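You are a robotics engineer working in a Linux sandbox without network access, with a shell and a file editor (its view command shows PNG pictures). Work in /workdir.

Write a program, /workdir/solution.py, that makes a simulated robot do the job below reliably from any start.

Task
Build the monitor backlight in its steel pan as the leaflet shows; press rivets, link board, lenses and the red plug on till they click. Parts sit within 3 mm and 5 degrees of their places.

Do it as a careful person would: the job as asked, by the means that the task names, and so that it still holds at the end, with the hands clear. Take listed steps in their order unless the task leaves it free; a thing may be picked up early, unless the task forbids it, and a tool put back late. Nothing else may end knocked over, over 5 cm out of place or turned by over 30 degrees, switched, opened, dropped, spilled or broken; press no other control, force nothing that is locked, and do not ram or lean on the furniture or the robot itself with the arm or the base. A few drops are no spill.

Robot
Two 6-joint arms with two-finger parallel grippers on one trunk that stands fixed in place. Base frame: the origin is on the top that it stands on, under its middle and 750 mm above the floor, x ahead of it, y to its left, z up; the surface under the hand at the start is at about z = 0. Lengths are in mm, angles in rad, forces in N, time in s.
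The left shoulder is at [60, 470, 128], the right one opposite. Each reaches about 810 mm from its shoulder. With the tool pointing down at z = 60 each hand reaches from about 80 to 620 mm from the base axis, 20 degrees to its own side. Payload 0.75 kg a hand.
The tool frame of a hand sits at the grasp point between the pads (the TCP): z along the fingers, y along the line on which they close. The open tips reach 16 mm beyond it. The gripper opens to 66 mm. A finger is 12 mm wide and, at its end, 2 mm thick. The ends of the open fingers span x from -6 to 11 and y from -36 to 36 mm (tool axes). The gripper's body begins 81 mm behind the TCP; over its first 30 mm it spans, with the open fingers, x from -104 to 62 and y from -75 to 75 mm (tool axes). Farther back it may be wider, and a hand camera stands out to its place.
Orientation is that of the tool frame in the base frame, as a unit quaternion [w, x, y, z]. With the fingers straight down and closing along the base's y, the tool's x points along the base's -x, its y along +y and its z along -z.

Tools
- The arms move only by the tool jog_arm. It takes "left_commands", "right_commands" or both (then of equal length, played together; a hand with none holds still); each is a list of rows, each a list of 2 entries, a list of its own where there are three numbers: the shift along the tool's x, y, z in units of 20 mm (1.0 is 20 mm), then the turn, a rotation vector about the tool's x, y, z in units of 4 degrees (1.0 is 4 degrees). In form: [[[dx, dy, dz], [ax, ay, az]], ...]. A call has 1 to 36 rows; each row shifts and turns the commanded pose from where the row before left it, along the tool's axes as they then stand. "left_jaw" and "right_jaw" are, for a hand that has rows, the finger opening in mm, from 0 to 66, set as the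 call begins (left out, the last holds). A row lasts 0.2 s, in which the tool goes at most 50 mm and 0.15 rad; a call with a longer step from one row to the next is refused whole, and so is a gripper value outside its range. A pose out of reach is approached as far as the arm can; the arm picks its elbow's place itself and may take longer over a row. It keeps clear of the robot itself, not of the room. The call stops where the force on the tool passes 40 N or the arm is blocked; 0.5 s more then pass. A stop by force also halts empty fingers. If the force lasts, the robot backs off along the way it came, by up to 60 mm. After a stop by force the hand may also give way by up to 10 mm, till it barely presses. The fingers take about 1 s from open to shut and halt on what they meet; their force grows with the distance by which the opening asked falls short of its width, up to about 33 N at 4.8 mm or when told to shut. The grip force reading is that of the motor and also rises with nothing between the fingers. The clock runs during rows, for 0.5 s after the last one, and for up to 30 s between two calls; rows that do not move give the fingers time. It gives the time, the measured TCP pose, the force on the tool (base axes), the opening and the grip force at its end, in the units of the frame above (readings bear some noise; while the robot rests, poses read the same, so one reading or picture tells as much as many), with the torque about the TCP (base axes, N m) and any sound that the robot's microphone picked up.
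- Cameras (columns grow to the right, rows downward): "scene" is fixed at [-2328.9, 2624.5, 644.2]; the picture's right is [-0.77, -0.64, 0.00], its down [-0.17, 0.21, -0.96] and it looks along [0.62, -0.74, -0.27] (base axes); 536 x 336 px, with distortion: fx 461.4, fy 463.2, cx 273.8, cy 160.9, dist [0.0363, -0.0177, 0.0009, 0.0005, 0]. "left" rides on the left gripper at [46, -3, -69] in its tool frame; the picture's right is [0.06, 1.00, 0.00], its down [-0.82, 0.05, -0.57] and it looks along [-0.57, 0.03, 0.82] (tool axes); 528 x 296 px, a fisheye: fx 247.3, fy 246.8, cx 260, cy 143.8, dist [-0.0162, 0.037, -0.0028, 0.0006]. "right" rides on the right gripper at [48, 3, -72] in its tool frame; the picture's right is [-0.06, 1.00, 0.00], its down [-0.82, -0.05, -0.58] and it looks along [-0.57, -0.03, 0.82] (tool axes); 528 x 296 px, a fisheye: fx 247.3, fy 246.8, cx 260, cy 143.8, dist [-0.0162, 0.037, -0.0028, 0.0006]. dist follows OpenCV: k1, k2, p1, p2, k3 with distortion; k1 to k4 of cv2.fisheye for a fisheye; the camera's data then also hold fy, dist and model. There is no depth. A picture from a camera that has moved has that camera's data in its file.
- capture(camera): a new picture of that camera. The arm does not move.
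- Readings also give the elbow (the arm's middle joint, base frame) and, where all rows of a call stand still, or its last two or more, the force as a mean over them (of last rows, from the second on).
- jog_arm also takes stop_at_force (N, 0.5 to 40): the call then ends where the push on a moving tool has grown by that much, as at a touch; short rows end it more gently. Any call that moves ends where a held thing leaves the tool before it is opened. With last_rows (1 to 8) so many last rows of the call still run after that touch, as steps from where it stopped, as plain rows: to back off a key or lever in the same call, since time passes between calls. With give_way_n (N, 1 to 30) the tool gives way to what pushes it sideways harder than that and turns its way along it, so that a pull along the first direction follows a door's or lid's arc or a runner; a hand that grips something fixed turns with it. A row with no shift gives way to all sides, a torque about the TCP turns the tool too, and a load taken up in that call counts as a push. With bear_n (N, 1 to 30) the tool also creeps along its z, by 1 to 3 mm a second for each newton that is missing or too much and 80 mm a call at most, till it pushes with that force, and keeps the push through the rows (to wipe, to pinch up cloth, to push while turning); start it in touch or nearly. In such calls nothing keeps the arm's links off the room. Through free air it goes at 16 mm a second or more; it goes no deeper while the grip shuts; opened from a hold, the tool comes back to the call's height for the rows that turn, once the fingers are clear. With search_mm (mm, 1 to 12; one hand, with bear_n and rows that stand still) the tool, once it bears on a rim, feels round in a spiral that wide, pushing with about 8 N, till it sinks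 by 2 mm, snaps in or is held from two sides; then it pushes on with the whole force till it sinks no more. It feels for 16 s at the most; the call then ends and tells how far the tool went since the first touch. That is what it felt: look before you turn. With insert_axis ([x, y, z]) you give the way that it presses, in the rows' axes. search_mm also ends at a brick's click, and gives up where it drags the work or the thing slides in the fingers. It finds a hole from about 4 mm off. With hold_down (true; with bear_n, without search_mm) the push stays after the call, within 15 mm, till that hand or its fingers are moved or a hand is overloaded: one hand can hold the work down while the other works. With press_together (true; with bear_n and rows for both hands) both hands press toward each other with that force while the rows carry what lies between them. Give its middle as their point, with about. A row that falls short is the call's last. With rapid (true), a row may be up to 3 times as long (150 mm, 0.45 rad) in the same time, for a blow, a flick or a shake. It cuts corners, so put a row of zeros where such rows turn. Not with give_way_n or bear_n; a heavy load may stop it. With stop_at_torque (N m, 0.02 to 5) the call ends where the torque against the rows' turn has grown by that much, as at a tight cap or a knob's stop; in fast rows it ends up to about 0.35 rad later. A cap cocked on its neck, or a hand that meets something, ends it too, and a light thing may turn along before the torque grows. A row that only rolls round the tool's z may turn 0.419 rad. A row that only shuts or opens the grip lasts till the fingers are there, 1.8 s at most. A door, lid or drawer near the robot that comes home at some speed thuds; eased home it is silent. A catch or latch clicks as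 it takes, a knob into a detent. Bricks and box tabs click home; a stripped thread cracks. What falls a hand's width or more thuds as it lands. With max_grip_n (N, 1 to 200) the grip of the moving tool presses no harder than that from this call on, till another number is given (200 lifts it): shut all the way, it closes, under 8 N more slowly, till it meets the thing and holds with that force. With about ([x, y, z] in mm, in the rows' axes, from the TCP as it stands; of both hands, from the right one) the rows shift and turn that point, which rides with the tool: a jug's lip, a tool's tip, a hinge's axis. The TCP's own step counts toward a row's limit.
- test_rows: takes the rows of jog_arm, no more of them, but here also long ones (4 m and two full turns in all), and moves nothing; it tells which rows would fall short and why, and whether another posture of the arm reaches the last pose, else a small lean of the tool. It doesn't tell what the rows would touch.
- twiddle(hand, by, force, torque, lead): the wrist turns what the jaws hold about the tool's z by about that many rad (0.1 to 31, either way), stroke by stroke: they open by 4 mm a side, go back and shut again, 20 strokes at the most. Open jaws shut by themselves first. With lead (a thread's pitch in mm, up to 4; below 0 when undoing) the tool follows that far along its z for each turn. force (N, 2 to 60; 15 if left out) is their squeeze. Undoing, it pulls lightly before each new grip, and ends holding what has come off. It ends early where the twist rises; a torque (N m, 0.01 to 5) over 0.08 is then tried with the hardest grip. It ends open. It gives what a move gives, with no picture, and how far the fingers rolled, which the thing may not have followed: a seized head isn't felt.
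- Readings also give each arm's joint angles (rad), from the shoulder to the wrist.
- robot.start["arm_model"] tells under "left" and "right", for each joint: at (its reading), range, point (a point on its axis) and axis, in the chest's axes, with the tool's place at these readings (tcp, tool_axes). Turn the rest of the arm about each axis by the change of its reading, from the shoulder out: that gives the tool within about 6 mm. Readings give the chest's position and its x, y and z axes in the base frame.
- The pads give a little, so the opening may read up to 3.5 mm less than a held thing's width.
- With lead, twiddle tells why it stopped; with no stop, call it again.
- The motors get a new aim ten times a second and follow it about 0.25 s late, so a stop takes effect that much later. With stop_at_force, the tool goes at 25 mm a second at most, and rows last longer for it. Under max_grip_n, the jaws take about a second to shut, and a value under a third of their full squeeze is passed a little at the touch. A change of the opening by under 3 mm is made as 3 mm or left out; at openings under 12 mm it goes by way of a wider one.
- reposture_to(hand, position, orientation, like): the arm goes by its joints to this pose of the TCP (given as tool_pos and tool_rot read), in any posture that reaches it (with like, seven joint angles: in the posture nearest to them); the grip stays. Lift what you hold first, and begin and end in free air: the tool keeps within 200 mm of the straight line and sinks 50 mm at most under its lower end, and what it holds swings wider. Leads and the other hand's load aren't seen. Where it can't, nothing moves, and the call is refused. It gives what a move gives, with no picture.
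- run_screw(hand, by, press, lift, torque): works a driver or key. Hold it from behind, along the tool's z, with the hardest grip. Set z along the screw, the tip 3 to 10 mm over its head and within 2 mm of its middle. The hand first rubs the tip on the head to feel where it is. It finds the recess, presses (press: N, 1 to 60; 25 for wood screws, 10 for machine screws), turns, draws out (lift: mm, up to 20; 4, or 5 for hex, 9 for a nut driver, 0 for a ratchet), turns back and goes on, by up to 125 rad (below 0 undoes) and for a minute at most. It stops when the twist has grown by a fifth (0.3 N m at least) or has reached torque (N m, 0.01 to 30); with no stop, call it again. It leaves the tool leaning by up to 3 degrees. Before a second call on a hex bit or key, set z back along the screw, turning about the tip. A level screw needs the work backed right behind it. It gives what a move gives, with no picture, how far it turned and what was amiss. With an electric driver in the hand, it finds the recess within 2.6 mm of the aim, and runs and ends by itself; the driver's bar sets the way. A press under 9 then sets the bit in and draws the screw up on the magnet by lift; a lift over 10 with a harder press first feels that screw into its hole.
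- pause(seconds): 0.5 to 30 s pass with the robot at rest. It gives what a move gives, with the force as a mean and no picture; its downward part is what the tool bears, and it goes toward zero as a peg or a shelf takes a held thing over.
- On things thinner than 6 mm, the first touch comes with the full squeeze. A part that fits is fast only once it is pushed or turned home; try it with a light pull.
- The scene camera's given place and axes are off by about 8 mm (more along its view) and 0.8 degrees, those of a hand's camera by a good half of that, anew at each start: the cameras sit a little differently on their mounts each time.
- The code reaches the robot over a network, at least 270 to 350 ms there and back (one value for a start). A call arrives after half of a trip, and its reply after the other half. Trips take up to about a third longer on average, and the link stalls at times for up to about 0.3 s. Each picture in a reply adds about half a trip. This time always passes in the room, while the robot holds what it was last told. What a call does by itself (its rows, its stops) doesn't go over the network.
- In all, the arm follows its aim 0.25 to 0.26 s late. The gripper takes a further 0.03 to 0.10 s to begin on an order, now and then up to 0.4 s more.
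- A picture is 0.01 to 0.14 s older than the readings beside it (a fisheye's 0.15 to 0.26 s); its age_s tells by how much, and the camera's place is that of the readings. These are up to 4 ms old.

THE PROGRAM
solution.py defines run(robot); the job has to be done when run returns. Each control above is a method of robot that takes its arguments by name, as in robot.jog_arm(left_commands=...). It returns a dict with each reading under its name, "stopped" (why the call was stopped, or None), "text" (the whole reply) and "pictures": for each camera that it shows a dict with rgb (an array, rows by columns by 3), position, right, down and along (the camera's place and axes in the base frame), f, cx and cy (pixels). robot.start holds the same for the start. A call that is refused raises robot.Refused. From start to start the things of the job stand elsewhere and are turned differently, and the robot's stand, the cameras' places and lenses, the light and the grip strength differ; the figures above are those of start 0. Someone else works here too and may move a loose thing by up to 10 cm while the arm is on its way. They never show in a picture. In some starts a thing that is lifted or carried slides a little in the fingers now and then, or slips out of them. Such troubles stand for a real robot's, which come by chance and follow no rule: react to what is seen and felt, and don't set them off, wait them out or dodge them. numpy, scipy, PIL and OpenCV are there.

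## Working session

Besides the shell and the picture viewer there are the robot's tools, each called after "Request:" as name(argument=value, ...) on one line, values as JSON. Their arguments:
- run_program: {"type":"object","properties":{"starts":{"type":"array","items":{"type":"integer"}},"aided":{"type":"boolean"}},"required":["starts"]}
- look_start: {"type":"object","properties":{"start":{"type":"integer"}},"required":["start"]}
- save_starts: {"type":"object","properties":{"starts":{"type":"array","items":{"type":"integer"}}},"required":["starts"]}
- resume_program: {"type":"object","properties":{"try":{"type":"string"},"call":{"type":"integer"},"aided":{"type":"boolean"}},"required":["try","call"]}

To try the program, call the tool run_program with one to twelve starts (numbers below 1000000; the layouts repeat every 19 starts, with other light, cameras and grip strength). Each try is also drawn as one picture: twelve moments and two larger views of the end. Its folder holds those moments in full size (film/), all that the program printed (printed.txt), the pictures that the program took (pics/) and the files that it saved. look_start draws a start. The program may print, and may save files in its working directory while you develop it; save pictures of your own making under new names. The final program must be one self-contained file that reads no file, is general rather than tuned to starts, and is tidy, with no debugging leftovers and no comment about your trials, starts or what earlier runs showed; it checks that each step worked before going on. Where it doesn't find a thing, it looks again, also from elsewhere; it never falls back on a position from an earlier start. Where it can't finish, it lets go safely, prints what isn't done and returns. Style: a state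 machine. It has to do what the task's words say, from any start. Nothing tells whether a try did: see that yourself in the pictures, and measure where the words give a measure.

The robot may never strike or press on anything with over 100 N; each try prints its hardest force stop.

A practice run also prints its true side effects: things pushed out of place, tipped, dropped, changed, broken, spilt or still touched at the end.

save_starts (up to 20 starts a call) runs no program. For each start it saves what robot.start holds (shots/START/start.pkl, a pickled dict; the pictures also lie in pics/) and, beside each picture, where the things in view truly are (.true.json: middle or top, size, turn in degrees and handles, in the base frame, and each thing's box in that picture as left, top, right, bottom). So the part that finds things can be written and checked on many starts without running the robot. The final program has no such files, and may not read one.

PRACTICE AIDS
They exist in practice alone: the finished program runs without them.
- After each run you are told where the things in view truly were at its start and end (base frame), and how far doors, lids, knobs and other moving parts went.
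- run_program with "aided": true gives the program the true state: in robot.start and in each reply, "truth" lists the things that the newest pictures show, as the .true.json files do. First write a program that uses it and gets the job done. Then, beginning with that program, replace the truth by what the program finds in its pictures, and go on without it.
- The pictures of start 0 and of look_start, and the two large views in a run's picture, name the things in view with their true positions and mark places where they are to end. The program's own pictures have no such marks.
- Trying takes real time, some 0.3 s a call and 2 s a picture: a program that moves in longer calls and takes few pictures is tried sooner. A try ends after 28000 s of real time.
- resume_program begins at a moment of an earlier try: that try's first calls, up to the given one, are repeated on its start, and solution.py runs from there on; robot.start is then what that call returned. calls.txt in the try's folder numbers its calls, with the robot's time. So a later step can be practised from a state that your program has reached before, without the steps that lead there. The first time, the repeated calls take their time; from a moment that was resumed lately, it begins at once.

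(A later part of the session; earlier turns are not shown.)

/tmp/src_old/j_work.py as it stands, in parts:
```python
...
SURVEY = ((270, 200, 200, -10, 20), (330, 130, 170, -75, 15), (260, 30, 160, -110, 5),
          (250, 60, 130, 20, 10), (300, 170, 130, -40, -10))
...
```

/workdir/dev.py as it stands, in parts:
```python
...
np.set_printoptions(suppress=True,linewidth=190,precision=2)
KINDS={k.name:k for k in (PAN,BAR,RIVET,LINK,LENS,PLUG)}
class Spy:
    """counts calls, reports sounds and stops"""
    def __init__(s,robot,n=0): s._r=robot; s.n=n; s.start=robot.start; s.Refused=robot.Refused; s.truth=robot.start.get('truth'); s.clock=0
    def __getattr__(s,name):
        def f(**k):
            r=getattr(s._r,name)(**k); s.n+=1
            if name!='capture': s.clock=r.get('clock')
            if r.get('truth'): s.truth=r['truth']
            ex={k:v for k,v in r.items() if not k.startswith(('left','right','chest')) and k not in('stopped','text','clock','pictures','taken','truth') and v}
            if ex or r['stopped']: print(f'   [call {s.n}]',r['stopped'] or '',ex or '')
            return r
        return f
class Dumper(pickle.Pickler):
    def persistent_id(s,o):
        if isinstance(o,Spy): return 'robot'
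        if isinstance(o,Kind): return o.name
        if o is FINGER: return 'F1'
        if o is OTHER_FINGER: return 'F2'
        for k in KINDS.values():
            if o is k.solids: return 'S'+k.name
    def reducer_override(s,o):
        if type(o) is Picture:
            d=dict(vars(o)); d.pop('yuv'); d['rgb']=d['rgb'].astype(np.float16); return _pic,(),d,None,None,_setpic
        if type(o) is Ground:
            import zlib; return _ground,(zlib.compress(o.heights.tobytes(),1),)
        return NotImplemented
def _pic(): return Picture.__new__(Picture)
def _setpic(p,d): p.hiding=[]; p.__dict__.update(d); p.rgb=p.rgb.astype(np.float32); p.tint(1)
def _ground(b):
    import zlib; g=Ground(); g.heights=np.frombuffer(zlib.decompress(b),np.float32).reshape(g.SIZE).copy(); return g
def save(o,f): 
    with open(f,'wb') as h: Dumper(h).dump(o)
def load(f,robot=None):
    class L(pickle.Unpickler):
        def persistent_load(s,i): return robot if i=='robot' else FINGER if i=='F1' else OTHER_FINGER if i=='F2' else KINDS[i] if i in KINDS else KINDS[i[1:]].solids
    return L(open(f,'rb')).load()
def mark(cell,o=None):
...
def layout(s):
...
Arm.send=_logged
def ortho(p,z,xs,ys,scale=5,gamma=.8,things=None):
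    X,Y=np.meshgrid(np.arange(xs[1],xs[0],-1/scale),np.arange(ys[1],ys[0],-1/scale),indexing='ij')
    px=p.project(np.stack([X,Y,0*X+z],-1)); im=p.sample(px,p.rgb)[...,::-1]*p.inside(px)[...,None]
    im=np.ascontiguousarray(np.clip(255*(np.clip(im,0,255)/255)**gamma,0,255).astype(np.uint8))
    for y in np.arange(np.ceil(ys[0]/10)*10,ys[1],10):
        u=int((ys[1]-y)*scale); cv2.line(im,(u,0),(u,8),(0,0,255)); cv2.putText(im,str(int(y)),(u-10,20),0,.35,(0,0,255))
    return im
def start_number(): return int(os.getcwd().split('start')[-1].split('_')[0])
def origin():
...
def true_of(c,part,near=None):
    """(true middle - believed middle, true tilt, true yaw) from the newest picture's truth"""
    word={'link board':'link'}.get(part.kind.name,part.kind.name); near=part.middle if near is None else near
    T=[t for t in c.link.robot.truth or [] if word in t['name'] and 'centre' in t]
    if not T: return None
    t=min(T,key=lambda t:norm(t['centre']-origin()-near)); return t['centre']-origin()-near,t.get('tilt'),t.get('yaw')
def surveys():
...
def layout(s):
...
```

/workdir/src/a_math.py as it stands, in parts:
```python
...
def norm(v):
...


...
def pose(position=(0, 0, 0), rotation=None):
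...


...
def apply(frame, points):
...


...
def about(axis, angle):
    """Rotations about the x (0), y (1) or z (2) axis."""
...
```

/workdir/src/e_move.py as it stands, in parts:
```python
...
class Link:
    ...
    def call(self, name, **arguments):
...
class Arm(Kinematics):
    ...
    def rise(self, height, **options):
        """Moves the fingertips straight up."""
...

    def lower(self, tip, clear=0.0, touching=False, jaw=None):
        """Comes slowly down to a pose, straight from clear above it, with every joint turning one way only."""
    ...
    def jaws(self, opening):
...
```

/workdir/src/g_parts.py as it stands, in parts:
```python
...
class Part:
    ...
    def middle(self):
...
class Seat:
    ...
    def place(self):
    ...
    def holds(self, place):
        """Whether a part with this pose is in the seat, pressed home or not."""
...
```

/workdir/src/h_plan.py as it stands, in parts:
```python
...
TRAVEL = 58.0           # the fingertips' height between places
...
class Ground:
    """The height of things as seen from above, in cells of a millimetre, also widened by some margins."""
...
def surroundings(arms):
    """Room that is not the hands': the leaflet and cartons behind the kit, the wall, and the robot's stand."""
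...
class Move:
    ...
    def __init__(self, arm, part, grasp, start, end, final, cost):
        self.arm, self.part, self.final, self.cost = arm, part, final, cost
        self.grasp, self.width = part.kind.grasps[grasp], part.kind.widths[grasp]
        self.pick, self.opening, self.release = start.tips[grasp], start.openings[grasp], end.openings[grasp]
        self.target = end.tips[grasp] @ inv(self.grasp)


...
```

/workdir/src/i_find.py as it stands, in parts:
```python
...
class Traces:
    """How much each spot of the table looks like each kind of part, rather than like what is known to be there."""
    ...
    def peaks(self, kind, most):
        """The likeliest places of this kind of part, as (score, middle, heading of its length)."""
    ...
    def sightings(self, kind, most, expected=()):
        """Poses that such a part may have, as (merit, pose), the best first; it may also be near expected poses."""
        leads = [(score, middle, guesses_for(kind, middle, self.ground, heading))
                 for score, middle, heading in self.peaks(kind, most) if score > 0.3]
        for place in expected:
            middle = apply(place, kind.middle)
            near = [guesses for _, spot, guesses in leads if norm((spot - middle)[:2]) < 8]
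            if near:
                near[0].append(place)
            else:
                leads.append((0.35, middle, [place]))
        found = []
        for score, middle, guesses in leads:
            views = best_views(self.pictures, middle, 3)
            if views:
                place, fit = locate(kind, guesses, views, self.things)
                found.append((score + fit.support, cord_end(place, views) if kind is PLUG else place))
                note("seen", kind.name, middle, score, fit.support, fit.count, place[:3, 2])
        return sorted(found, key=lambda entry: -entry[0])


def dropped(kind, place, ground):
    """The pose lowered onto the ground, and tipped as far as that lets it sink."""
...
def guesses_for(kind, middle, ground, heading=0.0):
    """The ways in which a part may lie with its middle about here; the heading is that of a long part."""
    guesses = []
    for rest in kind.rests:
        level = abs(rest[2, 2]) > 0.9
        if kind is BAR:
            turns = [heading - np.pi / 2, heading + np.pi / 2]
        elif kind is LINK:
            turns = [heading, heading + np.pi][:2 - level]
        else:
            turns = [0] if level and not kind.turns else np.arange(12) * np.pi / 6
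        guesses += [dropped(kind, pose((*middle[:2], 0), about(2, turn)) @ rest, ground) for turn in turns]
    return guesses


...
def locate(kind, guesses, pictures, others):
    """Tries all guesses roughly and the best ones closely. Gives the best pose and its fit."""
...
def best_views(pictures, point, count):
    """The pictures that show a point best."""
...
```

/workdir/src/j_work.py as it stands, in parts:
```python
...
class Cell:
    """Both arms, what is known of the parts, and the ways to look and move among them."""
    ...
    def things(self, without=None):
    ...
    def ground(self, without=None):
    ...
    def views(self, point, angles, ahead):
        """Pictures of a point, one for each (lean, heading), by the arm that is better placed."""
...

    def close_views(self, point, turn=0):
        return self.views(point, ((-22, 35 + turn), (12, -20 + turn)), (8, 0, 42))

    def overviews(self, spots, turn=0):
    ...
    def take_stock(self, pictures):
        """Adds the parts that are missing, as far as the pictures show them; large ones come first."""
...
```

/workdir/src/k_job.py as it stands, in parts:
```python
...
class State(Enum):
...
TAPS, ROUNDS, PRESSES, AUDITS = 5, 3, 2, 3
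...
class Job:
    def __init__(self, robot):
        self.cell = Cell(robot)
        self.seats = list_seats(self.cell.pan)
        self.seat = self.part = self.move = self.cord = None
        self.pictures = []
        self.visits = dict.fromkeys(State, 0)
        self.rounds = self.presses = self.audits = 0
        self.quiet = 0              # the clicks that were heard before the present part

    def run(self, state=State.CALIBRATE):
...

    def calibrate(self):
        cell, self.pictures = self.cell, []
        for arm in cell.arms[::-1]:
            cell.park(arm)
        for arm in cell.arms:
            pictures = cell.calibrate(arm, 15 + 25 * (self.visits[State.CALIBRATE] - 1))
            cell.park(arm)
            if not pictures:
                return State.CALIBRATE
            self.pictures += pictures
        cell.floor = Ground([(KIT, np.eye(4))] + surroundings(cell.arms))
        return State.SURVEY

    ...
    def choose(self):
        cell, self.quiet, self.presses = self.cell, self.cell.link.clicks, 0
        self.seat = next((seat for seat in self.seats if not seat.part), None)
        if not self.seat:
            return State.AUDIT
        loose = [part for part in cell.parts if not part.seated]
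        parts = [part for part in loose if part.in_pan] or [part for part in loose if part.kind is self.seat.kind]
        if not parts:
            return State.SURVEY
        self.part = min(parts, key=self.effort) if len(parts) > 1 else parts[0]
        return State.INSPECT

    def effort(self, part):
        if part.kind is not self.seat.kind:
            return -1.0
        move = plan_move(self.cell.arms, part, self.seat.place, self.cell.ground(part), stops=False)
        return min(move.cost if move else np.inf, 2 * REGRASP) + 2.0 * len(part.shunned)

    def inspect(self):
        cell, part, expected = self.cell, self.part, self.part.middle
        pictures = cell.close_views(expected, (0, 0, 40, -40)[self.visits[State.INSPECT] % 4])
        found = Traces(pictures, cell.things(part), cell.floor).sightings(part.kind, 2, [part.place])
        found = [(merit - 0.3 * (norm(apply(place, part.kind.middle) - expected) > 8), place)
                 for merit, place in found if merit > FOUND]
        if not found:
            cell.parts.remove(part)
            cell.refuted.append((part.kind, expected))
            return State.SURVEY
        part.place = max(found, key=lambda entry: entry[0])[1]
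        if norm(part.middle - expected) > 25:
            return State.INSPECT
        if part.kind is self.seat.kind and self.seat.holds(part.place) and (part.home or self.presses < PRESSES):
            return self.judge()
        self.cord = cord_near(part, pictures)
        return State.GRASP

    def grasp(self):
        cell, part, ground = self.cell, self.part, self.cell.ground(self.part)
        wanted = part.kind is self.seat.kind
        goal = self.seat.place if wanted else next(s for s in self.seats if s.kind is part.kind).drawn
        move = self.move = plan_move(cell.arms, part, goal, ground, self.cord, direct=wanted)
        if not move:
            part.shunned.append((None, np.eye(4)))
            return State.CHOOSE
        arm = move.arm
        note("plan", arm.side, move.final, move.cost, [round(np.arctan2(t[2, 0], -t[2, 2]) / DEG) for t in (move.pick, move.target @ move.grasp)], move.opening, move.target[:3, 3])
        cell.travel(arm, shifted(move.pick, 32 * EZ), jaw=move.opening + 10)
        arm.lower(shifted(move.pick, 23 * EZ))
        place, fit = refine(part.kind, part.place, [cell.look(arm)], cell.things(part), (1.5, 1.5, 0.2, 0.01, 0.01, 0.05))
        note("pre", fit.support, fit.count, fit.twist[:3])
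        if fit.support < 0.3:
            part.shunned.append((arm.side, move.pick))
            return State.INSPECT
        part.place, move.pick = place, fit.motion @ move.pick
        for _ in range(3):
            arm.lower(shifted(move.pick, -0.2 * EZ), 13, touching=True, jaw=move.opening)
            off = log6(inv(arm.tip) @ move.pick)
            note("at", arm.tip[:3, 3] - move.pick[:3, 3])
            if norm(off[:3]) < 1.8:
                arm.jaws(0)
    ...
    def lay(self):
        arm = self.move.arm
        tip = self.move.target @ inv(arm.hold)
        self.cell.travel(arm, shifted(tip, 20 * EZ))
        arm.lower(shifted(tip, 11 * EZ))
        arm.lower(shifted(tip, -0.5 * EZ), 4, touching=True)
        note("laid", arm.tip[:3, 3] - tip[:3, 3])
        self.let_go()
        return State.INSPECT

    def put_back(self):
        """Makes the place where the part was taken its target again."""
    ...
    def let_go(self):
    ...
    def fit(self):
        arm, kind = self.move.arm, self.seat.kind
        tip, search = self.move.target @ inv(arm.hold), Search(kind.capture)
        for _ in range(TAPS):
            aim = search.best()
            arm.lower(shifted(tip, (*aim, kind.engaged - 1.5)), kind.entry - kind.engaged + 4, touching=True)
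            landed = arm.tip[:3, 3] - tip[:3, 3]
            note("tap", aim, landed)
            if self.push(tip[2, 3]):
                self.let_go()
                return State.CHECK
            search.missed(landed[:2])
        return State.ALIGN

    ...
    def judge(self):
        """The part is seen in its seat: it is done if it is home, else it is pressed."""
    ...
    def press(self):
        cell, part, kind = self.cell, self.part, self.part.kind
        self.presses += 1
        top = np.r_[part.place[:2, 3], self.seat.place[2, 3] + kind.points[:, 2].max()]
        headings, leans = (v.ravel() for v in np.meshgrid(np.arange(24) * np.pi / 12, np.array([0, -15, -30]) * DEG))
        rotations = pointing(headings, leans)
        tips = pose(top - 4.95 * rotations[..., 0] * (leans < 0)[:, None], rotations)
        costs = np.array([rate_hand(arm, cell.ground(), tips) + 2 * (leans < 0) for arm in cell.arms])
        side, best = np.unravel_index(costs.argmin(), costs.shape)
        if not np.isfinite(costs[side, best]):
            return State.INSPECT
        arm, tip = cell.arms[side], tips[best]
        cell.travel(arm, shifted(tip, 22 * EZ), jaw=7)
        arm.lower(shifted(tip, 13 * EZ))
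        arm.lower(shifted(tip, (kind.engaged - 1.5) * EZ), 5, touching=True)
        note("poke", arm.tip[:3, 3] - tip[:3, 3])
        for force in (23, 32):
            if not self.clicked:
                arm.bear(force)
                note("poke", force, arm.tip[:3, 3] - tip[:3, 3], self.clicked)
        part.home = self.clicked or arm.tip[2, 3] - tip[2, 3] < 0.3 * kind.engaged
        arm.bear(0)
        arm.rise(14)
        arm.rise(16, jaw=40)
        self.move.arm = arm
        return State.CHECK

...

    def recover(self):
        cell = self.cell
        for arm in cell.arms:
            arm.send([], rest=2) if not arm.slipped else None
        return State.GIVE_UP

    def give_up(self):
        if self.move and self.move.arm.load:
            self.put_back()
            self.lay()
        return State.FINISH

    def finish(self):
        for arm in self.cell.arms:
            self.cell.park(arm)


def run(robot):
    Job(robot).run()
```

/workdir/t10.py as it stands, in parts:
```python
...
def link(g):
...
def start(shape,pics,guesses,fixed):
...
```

```bash
cd /workdir; python3 - <<'EOF'
def sub(f,a,b,n=1):
    s=open(f).read(); assert s.count(a)>=1,(f,a); open(f,'w').write(s.replace(a,b) if n==0 else s.replace(a,b,n))
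f='src/k_job.py'
s=open(f).read()
a=s.index('    def recover(self):'); b=s.index('    def finish(self):')
s=s[:a]+'''    def recover(self):
        cell, arm, part = self.cell, self.arm, self.part
        if cell.floor is None:
            return State.CALIBRATE
        cell.link.call("pause", seconds=0.6)
        if arm.slipped:
            part.place, arm.load = dropped(part.kind, arm.tip @ arm.hold, cell.ground()), None
        elif arm.load and self.clicked:
            self.let_go()
            return State.CHECK
        for each in cell.arms:
            if each.tip[2, 3] < TRAVEL - 5:
                if not each.load:
                    each.jaws(each.opening + 5)
                each.rise(TRAVEL - each.tip[2, 3])
        if arm.load:
            return State.ALIGN if self.move.final else State.LAY
        if part not in cell.parts or part.seated:
            return State.CHOOSE
        self.shun()
        return State.INSPECT

    def give_up(self):
        if self.arm.load:
            self.put_back()
            self.lay()
        return State.FINISH

'''+s[b:]
s=s.replace('self.move.arm = arm\n        return State.CHECK','return State.CHECK').replace('arm, tip = cell.arms[side], tips[best]','arm, tip = cell.arms[side], tips[best]\n        self.arm = arm')
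s=s.replace('        arm = move.arm\n','        arm = self.arm = move.arm\n').replace('self.move.arm','self.arm')
s=s.replace('        self.pictures = []\n        self.visits','        self.arm, self.pictures = self.cell.arms[0], []\n        self.visits')
s=s.replace('part.shunned.append((arm.side, move.pick))','self.shun()').replace('self.self.shun()','self.shun()')
s=s.replace('''    def calibrate(self):
''','''    def shun(self):
        """Has the present part taken in another way next time."""
        if self.move and self.move.part is self.part:
            self.part.shunned.append((self.move.arm.side, self.move.pick))

    def calibrate(self):
''')
s=s.replace('''        parts = [part for part in loose if part.in_pan] or [part for part in loose if part.kind is self.seat.kind]
''','''        parts = ([part for part in loose if part.in_pan and len(part.shunned) < 4]
                 or [part for part in loose if part.kind is self.seat.kind])
''')
s=s.replace('''        if part.kind is self.seat.kind and self.seat.holds(part.place) and (part.home or self.presses < PRESSES):
            return self.judge()
''','''        if part.kind is not self.seat.kind:
            if not part.in_pan:
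                return State.CHOOSE
        elif self.seat.holds(part.place) and (part.home or self.presses < PRESSES):
            return self.judge()
''')
open(f,'w').write(s)
s=open('dev.py').read()
a=s.index('class Spy:'); b=s.index('class Dumper')
s=s[:a]+'''class Spy:
    """counts and records calls, reports sounds and stops"""
    def __init__(s,robot,n=0,record=False):
        s._r=robot; s.n=n; s.start=robot.start; s.Refused=robot.Refused; s.truth=robot.start.get('truth'); s.clock=0; s.rec=open('replies.pkl','wb') if record else None; s.events=[]
    def __getattr__(s,name):
        def f(**k):
            try: r=getattr(s._r,name)(**k)
            except s.Refused as e: print('   REFUSED',name,e); s.events.append(f'refused@{s.n}'); raise
            s.n+=1
            if name!='capture': s.clock=r.get('clock')
            if r.get('truth'): s.truth=r['truth']
            if s.rec:
                d=dict(r); d['pictures']={c:{**p,'rgb':cv2.imencode('.png',np.asarray(p['rgb']))[1]} for c,p in (r.get('pictures') or {}).items()}; pickle.dump((s.n,name,k,d),s.rec); s.rec.flush()
            ex={k:v for k,v in r.items() if not k.startswith(('left','right','chest')) and k not in('stopped','text','clock','pictures','taken','truth') and v}
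            if ex or r['stopped']:
                print(f'   [call {s.n}]',r['stopped'] or '',ex or '')
                if r['stopped'] or ex!={'heard':'snap'}: s.events.append(f"{str(r['stopped'] or ex.get('heard') or ex)[:28]}@{s.n}")
            return r
        return f
def replies(d):
    h=open(d+'/replies.pkl','rb'); out=[]
    while True:
        try: out.append(pickle.load(h))
        except Exception: return out
class Replay:
    class Refused(Exception): pass
    def __init__(s,d,n): s.R=[e for e in replies(d) if e[0]>n]; s.start={}
    def __getattr__(s,name):
        def f(**k):
            while True:
                n,nm,_,r=s.R.pop(0)
                if nm==name: break
                print('   (replay skips',n,nm,')')
            r['pictures']={c:{**p,'rgb':cv2.imdecode(p['rgb'],1)} for c,p in r['pictures'].items()}; return r
        return f
'''+s[b:]
a=s.index('LOG=[]'); b=s.index('def ortho')
s=s[:a]+s[b:]
s=s.replace("KINDS={k.name:k for k in (PAN,BAR,RIVET,LINK,LENS,PLUG)}","KINDS={k.name:k for k in (PAN,BAR,RIVET,LINK,LENS,PLUG)}; KINDS['bar']=BAR")
s=s.replace("def start_number(): return int(os.getcwd().split('start')[-1].split('_')[0])","WHERE=[None]\ndef start_number(): return int((WHERE[0] or os.getcwd()).split('start')[-1].split('_')[0])")
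s=s.replace("word={'link board':'link'}.get(part.kind.name,part.kind.name)","word={'link board':'link','light bar':'bar'}.get(part.kind.name,part.kind.name)")
s=s.replace("        if o is FINGER: return 'F1'","        if o is BODY: return 'BODY'\n        if o is FINGER: return 'F1'").replace("else FINGER if i=='F1'","else BODY if i=='BODY' else FINGER if i=='F1'")
s+='''
import functools
@functools.lru_cache(None)
def _origin(s):
    import lay
    return np.array([t['centre'] for t in lay.things(s%19) if 'pan' in t['name']][0],float)*[1,1,0]
def origin(): return _origin(start_number())
SHORT=dict(CALIBRATE='',SURVEY='S',CHOOSE='',INSPECT='i',GRASP='g',LAY='L',ALIGN='a',FIT='f',CHECK='c',PRESS='P',AUDIT='A',RECOVER='R',GIVE_UP='X',FINISH='.')
TRAIL=[]
def hook(saving=True,until=None):
    for st in State:
        def wrapped(job,st=st,f=getattr(Job,st.name.lower())):
            r=job.cell.link.robot; t0=time.process_time()
            if until and until(job,st): raise SystemExit
            if saving and st not in (State.CALIBRATE,State.SURVEY,State.CHOOSE): save((job,st),f'ck{r.n}_{st.name}.pkl')
            print(f"{st.name} {job.part.kind.name if job.part and st not in (State.CHOOSE,State.SURVEY) else ''} n={r.n} t={r.clock}",flush=True); TRAIL.append(SHORT[st.name])
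            out=f(job)
            if st is State.CHOOSE and out is State.INSPECT: TRAIL.append(' '+{BAR:'B',RIVET:'R',LINK:'K',LENS:'L',PLUG:'P'}[job.part.kind]+':')
            if st in (State.INSPECT,State.ALIGN,State.CHECK) and job.part:
                p=job.part; e=true_of(job.cell,p); print('    belief',p.middle.round(1),'tilt',round(np.arccos(np.clip(p.place[2,2],-1,1))/DEG),'truth',e and e[0].round(1),e and e[1],f'cpu {time.process_time()-t0:.1f}')
            if st is State.SURVEY: print('    parts',*[f"{p.kind.name[:4]}({p.middle[0]:.0f},{p.middle[1]:.0f})" for p in job.cell.parts if not p.seated],f'cpu {time.process_time()-t0:.1f}')
            return out
        setattr(Job,st.name.lower(),wrapped)
    _push=Job.push
    def push(job,level):
        ok=_push(job,level)
        if not ok: TRAIL.append('-')
        return ok
    Job.push=push
def harness(robot,ck=None,until=None):
    import traceback
    out=sys.stdout; sys.stdout=open('log.txt','w'); t0=time.time(); err=''
    robot=Spy(robot,int(os.path.basename(ck)[2:].split('_')[0]) if ck else 0,True); hook(True,until)
    try:
        if ck: job,st=load(ck,robot); job.run(st)
        else: job=Job(robot); job.run()
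    except SystemExit: pass
    except Exception: err=traceback.format_exc(); print(err)
    sys.stdout.close(); sys.stdout=out
    print(''.join(TRAIL),f'| {sum(bool(s.part) for s in job.seats)}/12',*robot.events,f'cpu {time.process_time():.0f} real {time.time()-t0:.0f}',err[-500:])
def replay(ck,states=1):
    d=os.path.dirname(ck); WHERE[0]=d; n=int(os.path.basename(ck)[2:].split('_')[0]); robot=Spy(Replay(d,n),n); job,st=load(ck,robot)
    job.seen=[]; _look=Cell.look
    def look(c,a): p=_look(c,a); job.seen.append(p); return p
    Cell.look=look
    for _ in range(states): st=getattr(job,st.name.lower())(); print('->',st)
    Cell.look=_look
    return job
'''
open('dev.py','w').write(s)
EOF
cat > t22.py <<'EOF'
from dev import *
import i_find,io,contextlib
for S,f in surveys()[int(sys.argv[1])::2]:
    c=load(f); t0=time.time(); c.parts=c.parts[:1]; c.pan.seated=True; c.refuted=[]
    c.floor=Ground([(KIT,np.eye(4))]+surroundings(c.arms))
    pics=c.pictures[10:] if len(sys.argv)>2 else c.pictures
    with contextlib.redirect_stdout(open(f'/tmp/stock{S%19}.txt','w')): c.take_stock(pics)
    tr=layout(S); out=[]
    for p in c.parts[1:]:
        if p.kind is BAR: e=min(norm(p.middle-(0,y,19)) for y in REST_YS)+100*(p.place[0,1]>-.99); tilt=0
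        else: e,t=min(((norm(p.middle-m),t) for k,m,t in tr if k is p.kind),key=lambda e:e[0]); tilt=abs(np.arccos(np.clip(p.place[2,2],-1,1))/DEG-t.get('tilt',91 if p.kind is RIVET else 0))
        if e>1.8 or tilt>12: out.append(f'{p.kind.name}({p.middle[0]:.0f},{p.middle[1]:.0f}) e{e:.1f} t{tilt:.0f}')
    print(S%19,len(c.parts)-1,round(time.time()-t0),*out,flush=True); c.pictures=[]
    if len(sys.argv)<3: save(c,f'/tmp/stock{S%19}.pkl')
EOF
export OMP_NUM_THREADS=1 OPENBLAS_NUM_THREADS=1; (python3 t22.py 0 & python3 t22.py 1; wait) 2>&1 | sort -n
```

```text
0 12 11 lens(33,-233) e1.7 t172 lens(165,-310) e3.8 t135 lens(102,-325) e3.3 t141 lens(17,-326) e0.8 t104
1 12 11 lens(127,74) e1.7 t70 lens(31,-331) e5.0 t80
2 12 12 lens(141,-209) e1.9 t70
3 12 11 lens(152,-331) e2.7 t178 rivet(-41,-379) e2.3 t3
4 12 12 lens(101,45) e2.3 t84 lens(123,-314) e1.7 t174 lens(49,-314) e2.4 t170
5 12 11 lens(109,-69) e0.8 t179 lens(41,-310) e2.1 t175 lens(166,-229) e2.7 t48 lens(117,-325) e2.3 t132 rivet(-54,-208) e4.6 t1
6 12 12 lens(7,-312) e2.1 t3 lens(105,-314) e1.7 t176 lens(171,-326) e2.7 t171
7 12 12 lens(94,-297) e1.6 t173 lens(24,-326) e1.6 t55 rivet(144,-143) e3.9 t1
8 12 12 lens(27,-290) e2.7 t175 lens(164,-299) e3.3 t131 lens(126,-330) e3.7 t145
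9 12 12 light bar(12,250) e112.3 t0 lens(106,-106) e2.0 t78 lens(65,-318) e1.6 t169
10 12 12 lens(29,-228) e1.6 t174 lens(104,-32) e5.0 t88 lens(34,-328) e4.8 t81
11 12 12 light bar(0,250) e1.9 t0 lens(15,-268) e2.8 t172 lens(63,-206) e2.1 t174 lens(171,-322) e2.9 t178
12 12 11
13 12 12 lens(-18,-181) e1.2 t74 lens(71,-312) e1.8 t171
14 12 11 rivet(-48,-224) e2.5 t3
15 12 13 lens(140,102) e1.5 t81 lens(170,-325) e3.0 t171 lens(162,-265) e4.8 t136
16 12 13 lens(37,-325) e3.7 t135 lens(154,-286) e1.8 t175 rivet(-4,-398) e3.9 t84
17 12 14 light bar(12,250) e112.1 t0 lens(105,-134) e1.2 t170 lens(121,-316) e2.1 t66 lens(34,-325) e1.2 t52 lens(154,-282) e2.3 t173
18 12 13 lens(105,-325) e2.4 t140 lens(153,-275) e1.4 t170 lens(151,-312) e0.3 t175
```

```bash
cd /workdir; cat /tmp/stock9.txt | cut -c1-120; python3 - <<'EOF'
import sys; sys.path.insert(0,'/workdir')
from dev import *
for S,f in surveys():
  if S%19 in (9,17):
    c=load(f); things=[(KIT,np.eye(4)),c.pan.thing]; T=Traces(c.pictures,things,c.floor)
    for s,m,h in T.peaks(BAR,2):
        for n in (3,6):
          v=best_views(c.pictures,m,n); row=[]
          for g in guesses_for(BAR,m,T.ground,h):
            pl,fit=locate(BAR,[g],v,things); row+=[apply(g,BAR.middle).round(0),apply(pl,BAR.middle).round(1),round(fit.support,2)]
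          print(m.round(1),*row)
EOF
```

```text
    seen light bar [  4. 185.  12.] 0.9 0.71 841 [-0.    0.01  1.  ]
    seen light bar [ 12. 251.  12.] 0.72 0.61 652 [ 0.01 -0.04  1.  ]
    seen link board [ -57.07 -351.07    5.  ] 0.76 0.87 406 [-0.01 -0.11  0.99]
    cord end [np.float64(0.425), np.float64(0.03125)]
    seen plug [104.    33.78  12.  ] 0.94 0.92 183 [-0.53  0.85 -0.02]
    cord end [np.float64(0.9736842105263158), np.float64(0.6578947368421053)]
    seen plug [118.  42.  12.] 0.68 0.35 220 [ 0.02  0.09 -1.  ]
    cord end [np.float64(0.40625), np.float64(0.7352941176470589)]
    seen plug [136.   56.2  12. ] 0.57 0.31 212 [-0.04 -0.07 -1.  ]
    cord end [np.float64(0.038461538461538464), np.float64(0.041666666666666664)]
    seen plug [122.1    0.    18.65] 0.35 0.42 146 [ 0.03 -0.04  1.  ]
    seen lens [ 107.  -105.6   12. ] 0.96 0.74 62 [-0.92 -0.34  0.2 ]
    seen lens [  65.4 -276.6   12. ] 0.96 0.78 67 [-0.12 -0.01  0.99]
    seen lens [  25.33 -224.22   12.  ] 0.96 0.78 63 [-0.06 -0.09  0.99]
    seen lens [ 138.4 -226.    12. ] 0.94 0.74 70 [-0.1   0.03  0.99]
    seen lens [ 145. -134.   12.] 0.91 0.82 56 [-0.08  0.02  1.  ]
    seen lens [  66. -316.   12.] 0.74 0.53 158 [-0.12  0.15 -0.98]
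    seen lens [-167.  234.    5.] 0.49 0.64 77 [-1.   -0.03  0.07]
    seen lens [-143.  -37.   12.] 0.37 0.54 168 [ 0.04 -0.01 -1.  ]
    seen rivet [ 93. -69.  12.] 0.82 0.64 113 [ 0.86 -0.51  0.06]
    seen rivet [108.  252.   15.5] 0.71 0.31 101 [0.39 0.92 0.09]
    seen rivet [ -79.6 -202.8   12. ] 0.64 0.61 125 [-0.9  -0.43 -0.09]
    seen rivet [ 39. 238.  12.] 0.49 0.4 105 [-0.13  0.84  0.53]
    seen rivet [ -20.  -250.    16.7] 0.35 0.29 99 [-0.07  0.    1.  ]
    seen rivet [ -20.  -200.    16.7] 0.35 0.2 64 [-0.08 -0.02  1.  ]
[  4. 185.  12.] [  4. 185.  19.] [  6.4 185.   19.9] 0.51 [  4. 185.  19.] [  0.1 185.   19.8] 0.71
[  4. 185.  12.] [  4. 185.  19.] [  4.8 184.9  18.7] 0.49 [  4. 185.  19.] [  0.1 185.   19.6] 0.64
[ 12. 251.  12.] [ 12. 251.  19.] [ 12.2 250.   19.9] 0.61 [ 12. 251.  19.] [ 14.3 250.   19.2] 0.49
[ 12. 251.  12.] [ 12. 251.  19.] [ 12.2 250.   19.9] 0.61 [ 12. 251.  19.] [ 14.3 250.   19.2] 0.49
[  3.8 185.2  12. ] [  4. 185.  19.] [  4.9 184.9  19. ] 0.37 [  4. 185.  19.] [  0.1 185.   19.9] 0.62
[  3.8 185.2  12. ] [  4. 185.  19.] [  3.3 184.8  18.5] 0.43 [  4. 185.  19.] [  0.2 184.9  19.5] 0.6
[  8. 251.  12.] [  8. 251.  19.] [ 12.1 250.   19.7] 0.58 [  8. 251.  19.] [  6.4 250.1  18.6] 0.51
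[  8. 251.  12.] [  8. 251.  19.] [ 12.1 250.   19.2] 0.58 [  8. 251.  19.] [  0.1 250.   19.1] 0.61
```

```bash
cd /workdir; cat > ed.py <<'EOF'
def sub(f,a,b,n=1):
    f='/workdir/src/'+[x for x in __import__('os').listdir('/workdir/src') if x.startswith(f+'_')][0] if len(f)==1 else f
    s=open(f).read(); assert s.count(a)>=1,(f,a); assert n==0 or s.count(a)==1,('many',f,a); open(f,'w').write(s.replace(a,b))
def between(f,a,b,new):
    f='/workdir/src/'+[x for x in __import__('os').listdir('/workdir/src') if x.startswith(f+'_')][0] if len(f)==1 else f
    s=open(f).read(); i=s.index(a); j=s.index(b,i) if b else len(s); open(f,'w').write(s[:i]+new+s[j:])
EOF
python3 - <<'EOF'
import sys; sys.path.insert(0,'/workdir')
from ed import *
sub('i','''        guesses += [dropped(kind, pose((*middle[:2], 0), about(2, turn)) @ rest, ground) for turn in turns]
''','''        for slide in (-12, -6, 0, 6, 12) if kind is BAR else (0,):
            spot = (middle[0] + slide * np.cos(heading), middle[1] + slide * np.sin(heading), 0)
            guesses += [dropped(kind, pose(spot, about(2, turn)) @ rest, ground) for turn in turns]
''')
sub('i','''            views = best_views(self.pictures, middle, 3)
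''','''            views = best_views(self.pictures, middle, 3)
            for end in apply(guesses[0], [(0, -90, 3), (0, 90, 3)]) if kind is BAR else ():
                views += [view for view in best_views(self.pictures, end, 1) if view not in views]
''')
sub('j','''    def close_views(self, point, turn=0):
        return self.views(point, ((-22, 35 + turn), (12, -20 + turn)), (8, 0, 42))
''','''    def close_views(self, part, turn=0):
        ahead = (-12, 0, 85) if part.kind is BAR else (8, 0, 42)
        return self.views(part.middle, ((-22, 35 + turn), (12, -20 + turn)), ahead)
''')
sub('k','cell.close_views(expected,','cell.close_views(part,')
EOF
cat > solution.py <<'EOF'
import os,sys; os.environ['OPENBLAS_NUM_THREADS']='1'; sys.path.insert(0,'/workdir')
from dev import *
def run(robot):
    harness(robot)
EOF
```

```text
(no output)
```

Request:
run_program(starts=[42,39], aided=true)

```text
start 42: the program ran to its end; ended at 921 s after 516 calls; force stops 0; side effects: none; picture: runs/028_start42/film.png
truly, at the start (base frame, mm): white light bar middle [328.0, 230.0, 19.0], turned 0.0 degrees; white light bar middle [328.0, 295.0, 19.0], turned 0.0 degrees; round lens middle [427.0, -30.0, 12.0], turned 31.0 degrees; round lens middle [377.0, -269.0, 12.0], turned -170.0 degrees; round lens middle [451.0, -269.0, 12.0], turned 82.0 degrees; black push rivet middle [427.0, -62.0, 13.0], turned -22.0 degrees; round lens middle [429.0, 91.0, 12.0], turned 119.0 degrees; round lens middle [338.0, -244.0, 12.0], turned 62.0 degrees; round lens middle [400.0, -232.0, 12.0], turned -11.0 degrees; black push rivet middle [215.0, -307.0, 6.0], turned -143.0 degrees; green link board middle [238.0, -180.0, 15.0], turned 0.0 degrees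; red power plug middle [380.0, 187.0, 13.0], turned -121.0 degrees; steel backlight pan middle [328.0, 45.0, 17.0], turned -90.0 degrees; black kit board middle [328.0, 45.0, 8.0], turned -90.0 degrees; red power lead middle [426.0, 150.0, 16.0]; leaflet middle [596.0, 45.0, 133.0], turned -90.0 degrees
truly, at the end (base frame, mm): white light bar middle [361.0, 45.0, 19.0], turned -90.0 degrees; white light bar middle [293.0, 45.0, 19.0], turned -90.0 degrees; round lens middle [361.0, -13.0, 23.0], turned 57.0 degrees; round lens middle [293.0, 91.0, 23.0], turned 156.0 degrees; black push rivet middle [362.0, -43.0, 19.0], turned -168.0 degrees; round lens middle [362.0, 91.0, 23.0], turned 114.0 degrees; round lens middle [293.0, 39.0, 23.0], turned 82.0 degrees; round lens middle [361.0, 39.0, 23.0], turned 150.0 degrees; green link board middle [328.0, 137.0, 27.0], turned -90.0 degrees; red power plug middle [328.0, 137.0, 38.0], turned -90.0 degrees; yellow cloth middle [354.0, 472.0, 22.0], its own corners [[244.0, 441.0, 1.0], [367.0, 435.0, 1.0], [398.0, 553.0, 1.0], [325.0, 418.0, 22.0]], 18% lying open; red power lead middle [395.0, 137.0, 39.0]; steel backlight pan middle [328.0, 45.0, 17.0], turned -90.0 degrees; black kit board middle [328.0, 45.0, 8.0], turned -90.0 degrees; coils carton middle [258.0, 484.0, -194.0], turned -91.0 degrees; caddy middle [348.0, -422.0, -201.0], turned -90.0 degrees
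truly, parts that move: spares box lid turns from 90 (shut) to 0 (open) degrees: -0 at the start, -0 to -0 on the way, -0 at the end; spares box lid flap turns from 90 (shut) to 0 (open) degrees: 0 at the start, 0 to 0 on the way, 0 at the end
S B:igaf--ci B:igafci R:iigiiiiiigafc R:igaf--c K:igafc L:igafcPc L:igafc L:igafcPc L:igafc L:igafc L:igafc P:igigafcAiAiAiA. | 12/12 cpu 70 real 1296

start 39: the program ran to its end; ended at 1185 s after 628 calls; force stops 0; side effects: none; picture: runs/028_start39/film.png
truly, at the start (base frame, mm): white light bar middle [328.0, 230.0, 19.0], turned 0.0 degrees; white light bar middle [328.0, 295.0, 19.0], turned 0.0 degrees; round lens middle [286.0, -125.0, 12.0], turned -83.0 degrees; round lens middle [429.0, -213.0, 12.0], turned 165.0 degrees; round lens middle [361.0, -284.0, 5.0], turned 62.0 degrees; black push rivet middle [407.0, -139.0, 13.0], turned -56.0 degrees; round lens middle [457.0, 119.0, 12.0], turned -137.0 degrees; round lens middle [456.0, -263.0, 12.0], turned 61.0 degrees; round lens middle [334.0, -244.0, 12.0], turned 25.0 degrees; black push rivet middle [312.0, -294.0, 6.0], turned -92.0 degrees; green link board middle [238.0, -180.0, 15.0], turned 0.0 degrees; red power plug middle [381.0, 186.0, 13.0], turned 153.0 degrees; steel backlight pan middle [328.0, 45.0, 17.0], turned -90.0 degrees; black kit board middle [328.0, 45.0, 8.0], turned -90.0 degrees; red power lead middle [427.0, 145.0, 16.0]; leaflet middle [596.0, 45.0, 133.0], turned -90.0 degrees
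truly, at the end (base frame, mm): white light bar middle [363.0, 45.0, 19.0], turned -90.0 degrees; white light bar middle [295.0, 46.0, 19.0], turned -90.0 degrees; round lens middle [363.0, -13.0, 23.0], turned -112.0 degrees; round lens middle [295.0, 40.0, 23.0], turned 170.0 degrees; black push rivet middle [362.0, -43.0, 19.0], turned -68.0 degrees; round lens middle [363.0, 91.0, 23.0], turned -160.0 degrees; round lens middle [363.0, 39.0, 23.0], turned 78.0 degrees; round lens middle [295.0, 92.0, 23.0], turned 6.0 degrees; green link board middle [329.0, 137.0, 27.0], turned 90.0 degrees; red power plug middle [328.0, 137.0, 38.0], turned -89.0 degrees; yellow cloth middle [354.0, 472.0, 22.0], its own corners [[244.0, 441.0, 1.0], [368.0, 435.0, 1.0], [398.0, 552.0, 1.0], [325.0, 418.0, 22.0]], 18% lying open; red power lead middle [396.0, 137.0, 40.0]; steel backlight pan middle [328.0, 45.0, 17.0], turned -90.0 degrees; black kit board middle [328.0, 45.0, 8.0], turned -90.0 degrees; coils carton middle [258.0, 484.0, -194.0], turned -91.0 degrees; sockets carton middle [378.0, 484.0, -196.0], turned -95.0 degrees
truly, parts that move: spares box lid flap turns from 90 (shut) to 0 (open) degrees: 0 at the start, 0 to 0 on the way, 0 at the end; spares box lid turns from 90 (shut) to 0 (open) degrees: -0 at the start, -0 to -0 on the way, -0 at the end
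S B:igafci B:igaf-ci R:igafRiS R:ig R:iiigLig R:igLigaf----cPc R:igaLigafc K:igafc L:igafc L:igafc L:igafc L:igafc L:igafc L:igafc P:igigafcAiAiAiA. | 12/12 stopped in row 2 (right hand@138 pop@191 cpu 78 real 1681
```

```bash
cd /workdir; ls; wc -l src/*.py dev.py
```

```text
__pycache__
base.py
crop.py
dev.py
ed.py
exp.py
fing.pkl
fing2.pkl
geo.py
kit1.pkl
lay.py
mont.py
pics
runs
shots
solution.py
src
start0
t1.py
t10.py
t11.py
t12.py
t13.py
t14.py
t15.py
t16.py
t17.py
t18.py
t19.py
t2.py
t20.py
t21.py
t22.py
t3.py
t4.py
t5.py
t6.py
t7.py
t8.py
t9.py
v
    98 src/a_math.py
   306 src/b_vision.py
   102 src/c_shapes.py
    95 src/d_arm.py
   163 src/e_move.py
   104 src/f_cell.py
   169 src/g_parts.py
   187 src/h_plan.py
   196 src/i_find.py
   216 src/j_work.py
   329 src/k_job.py
   162 dev.py
  2127 total
```

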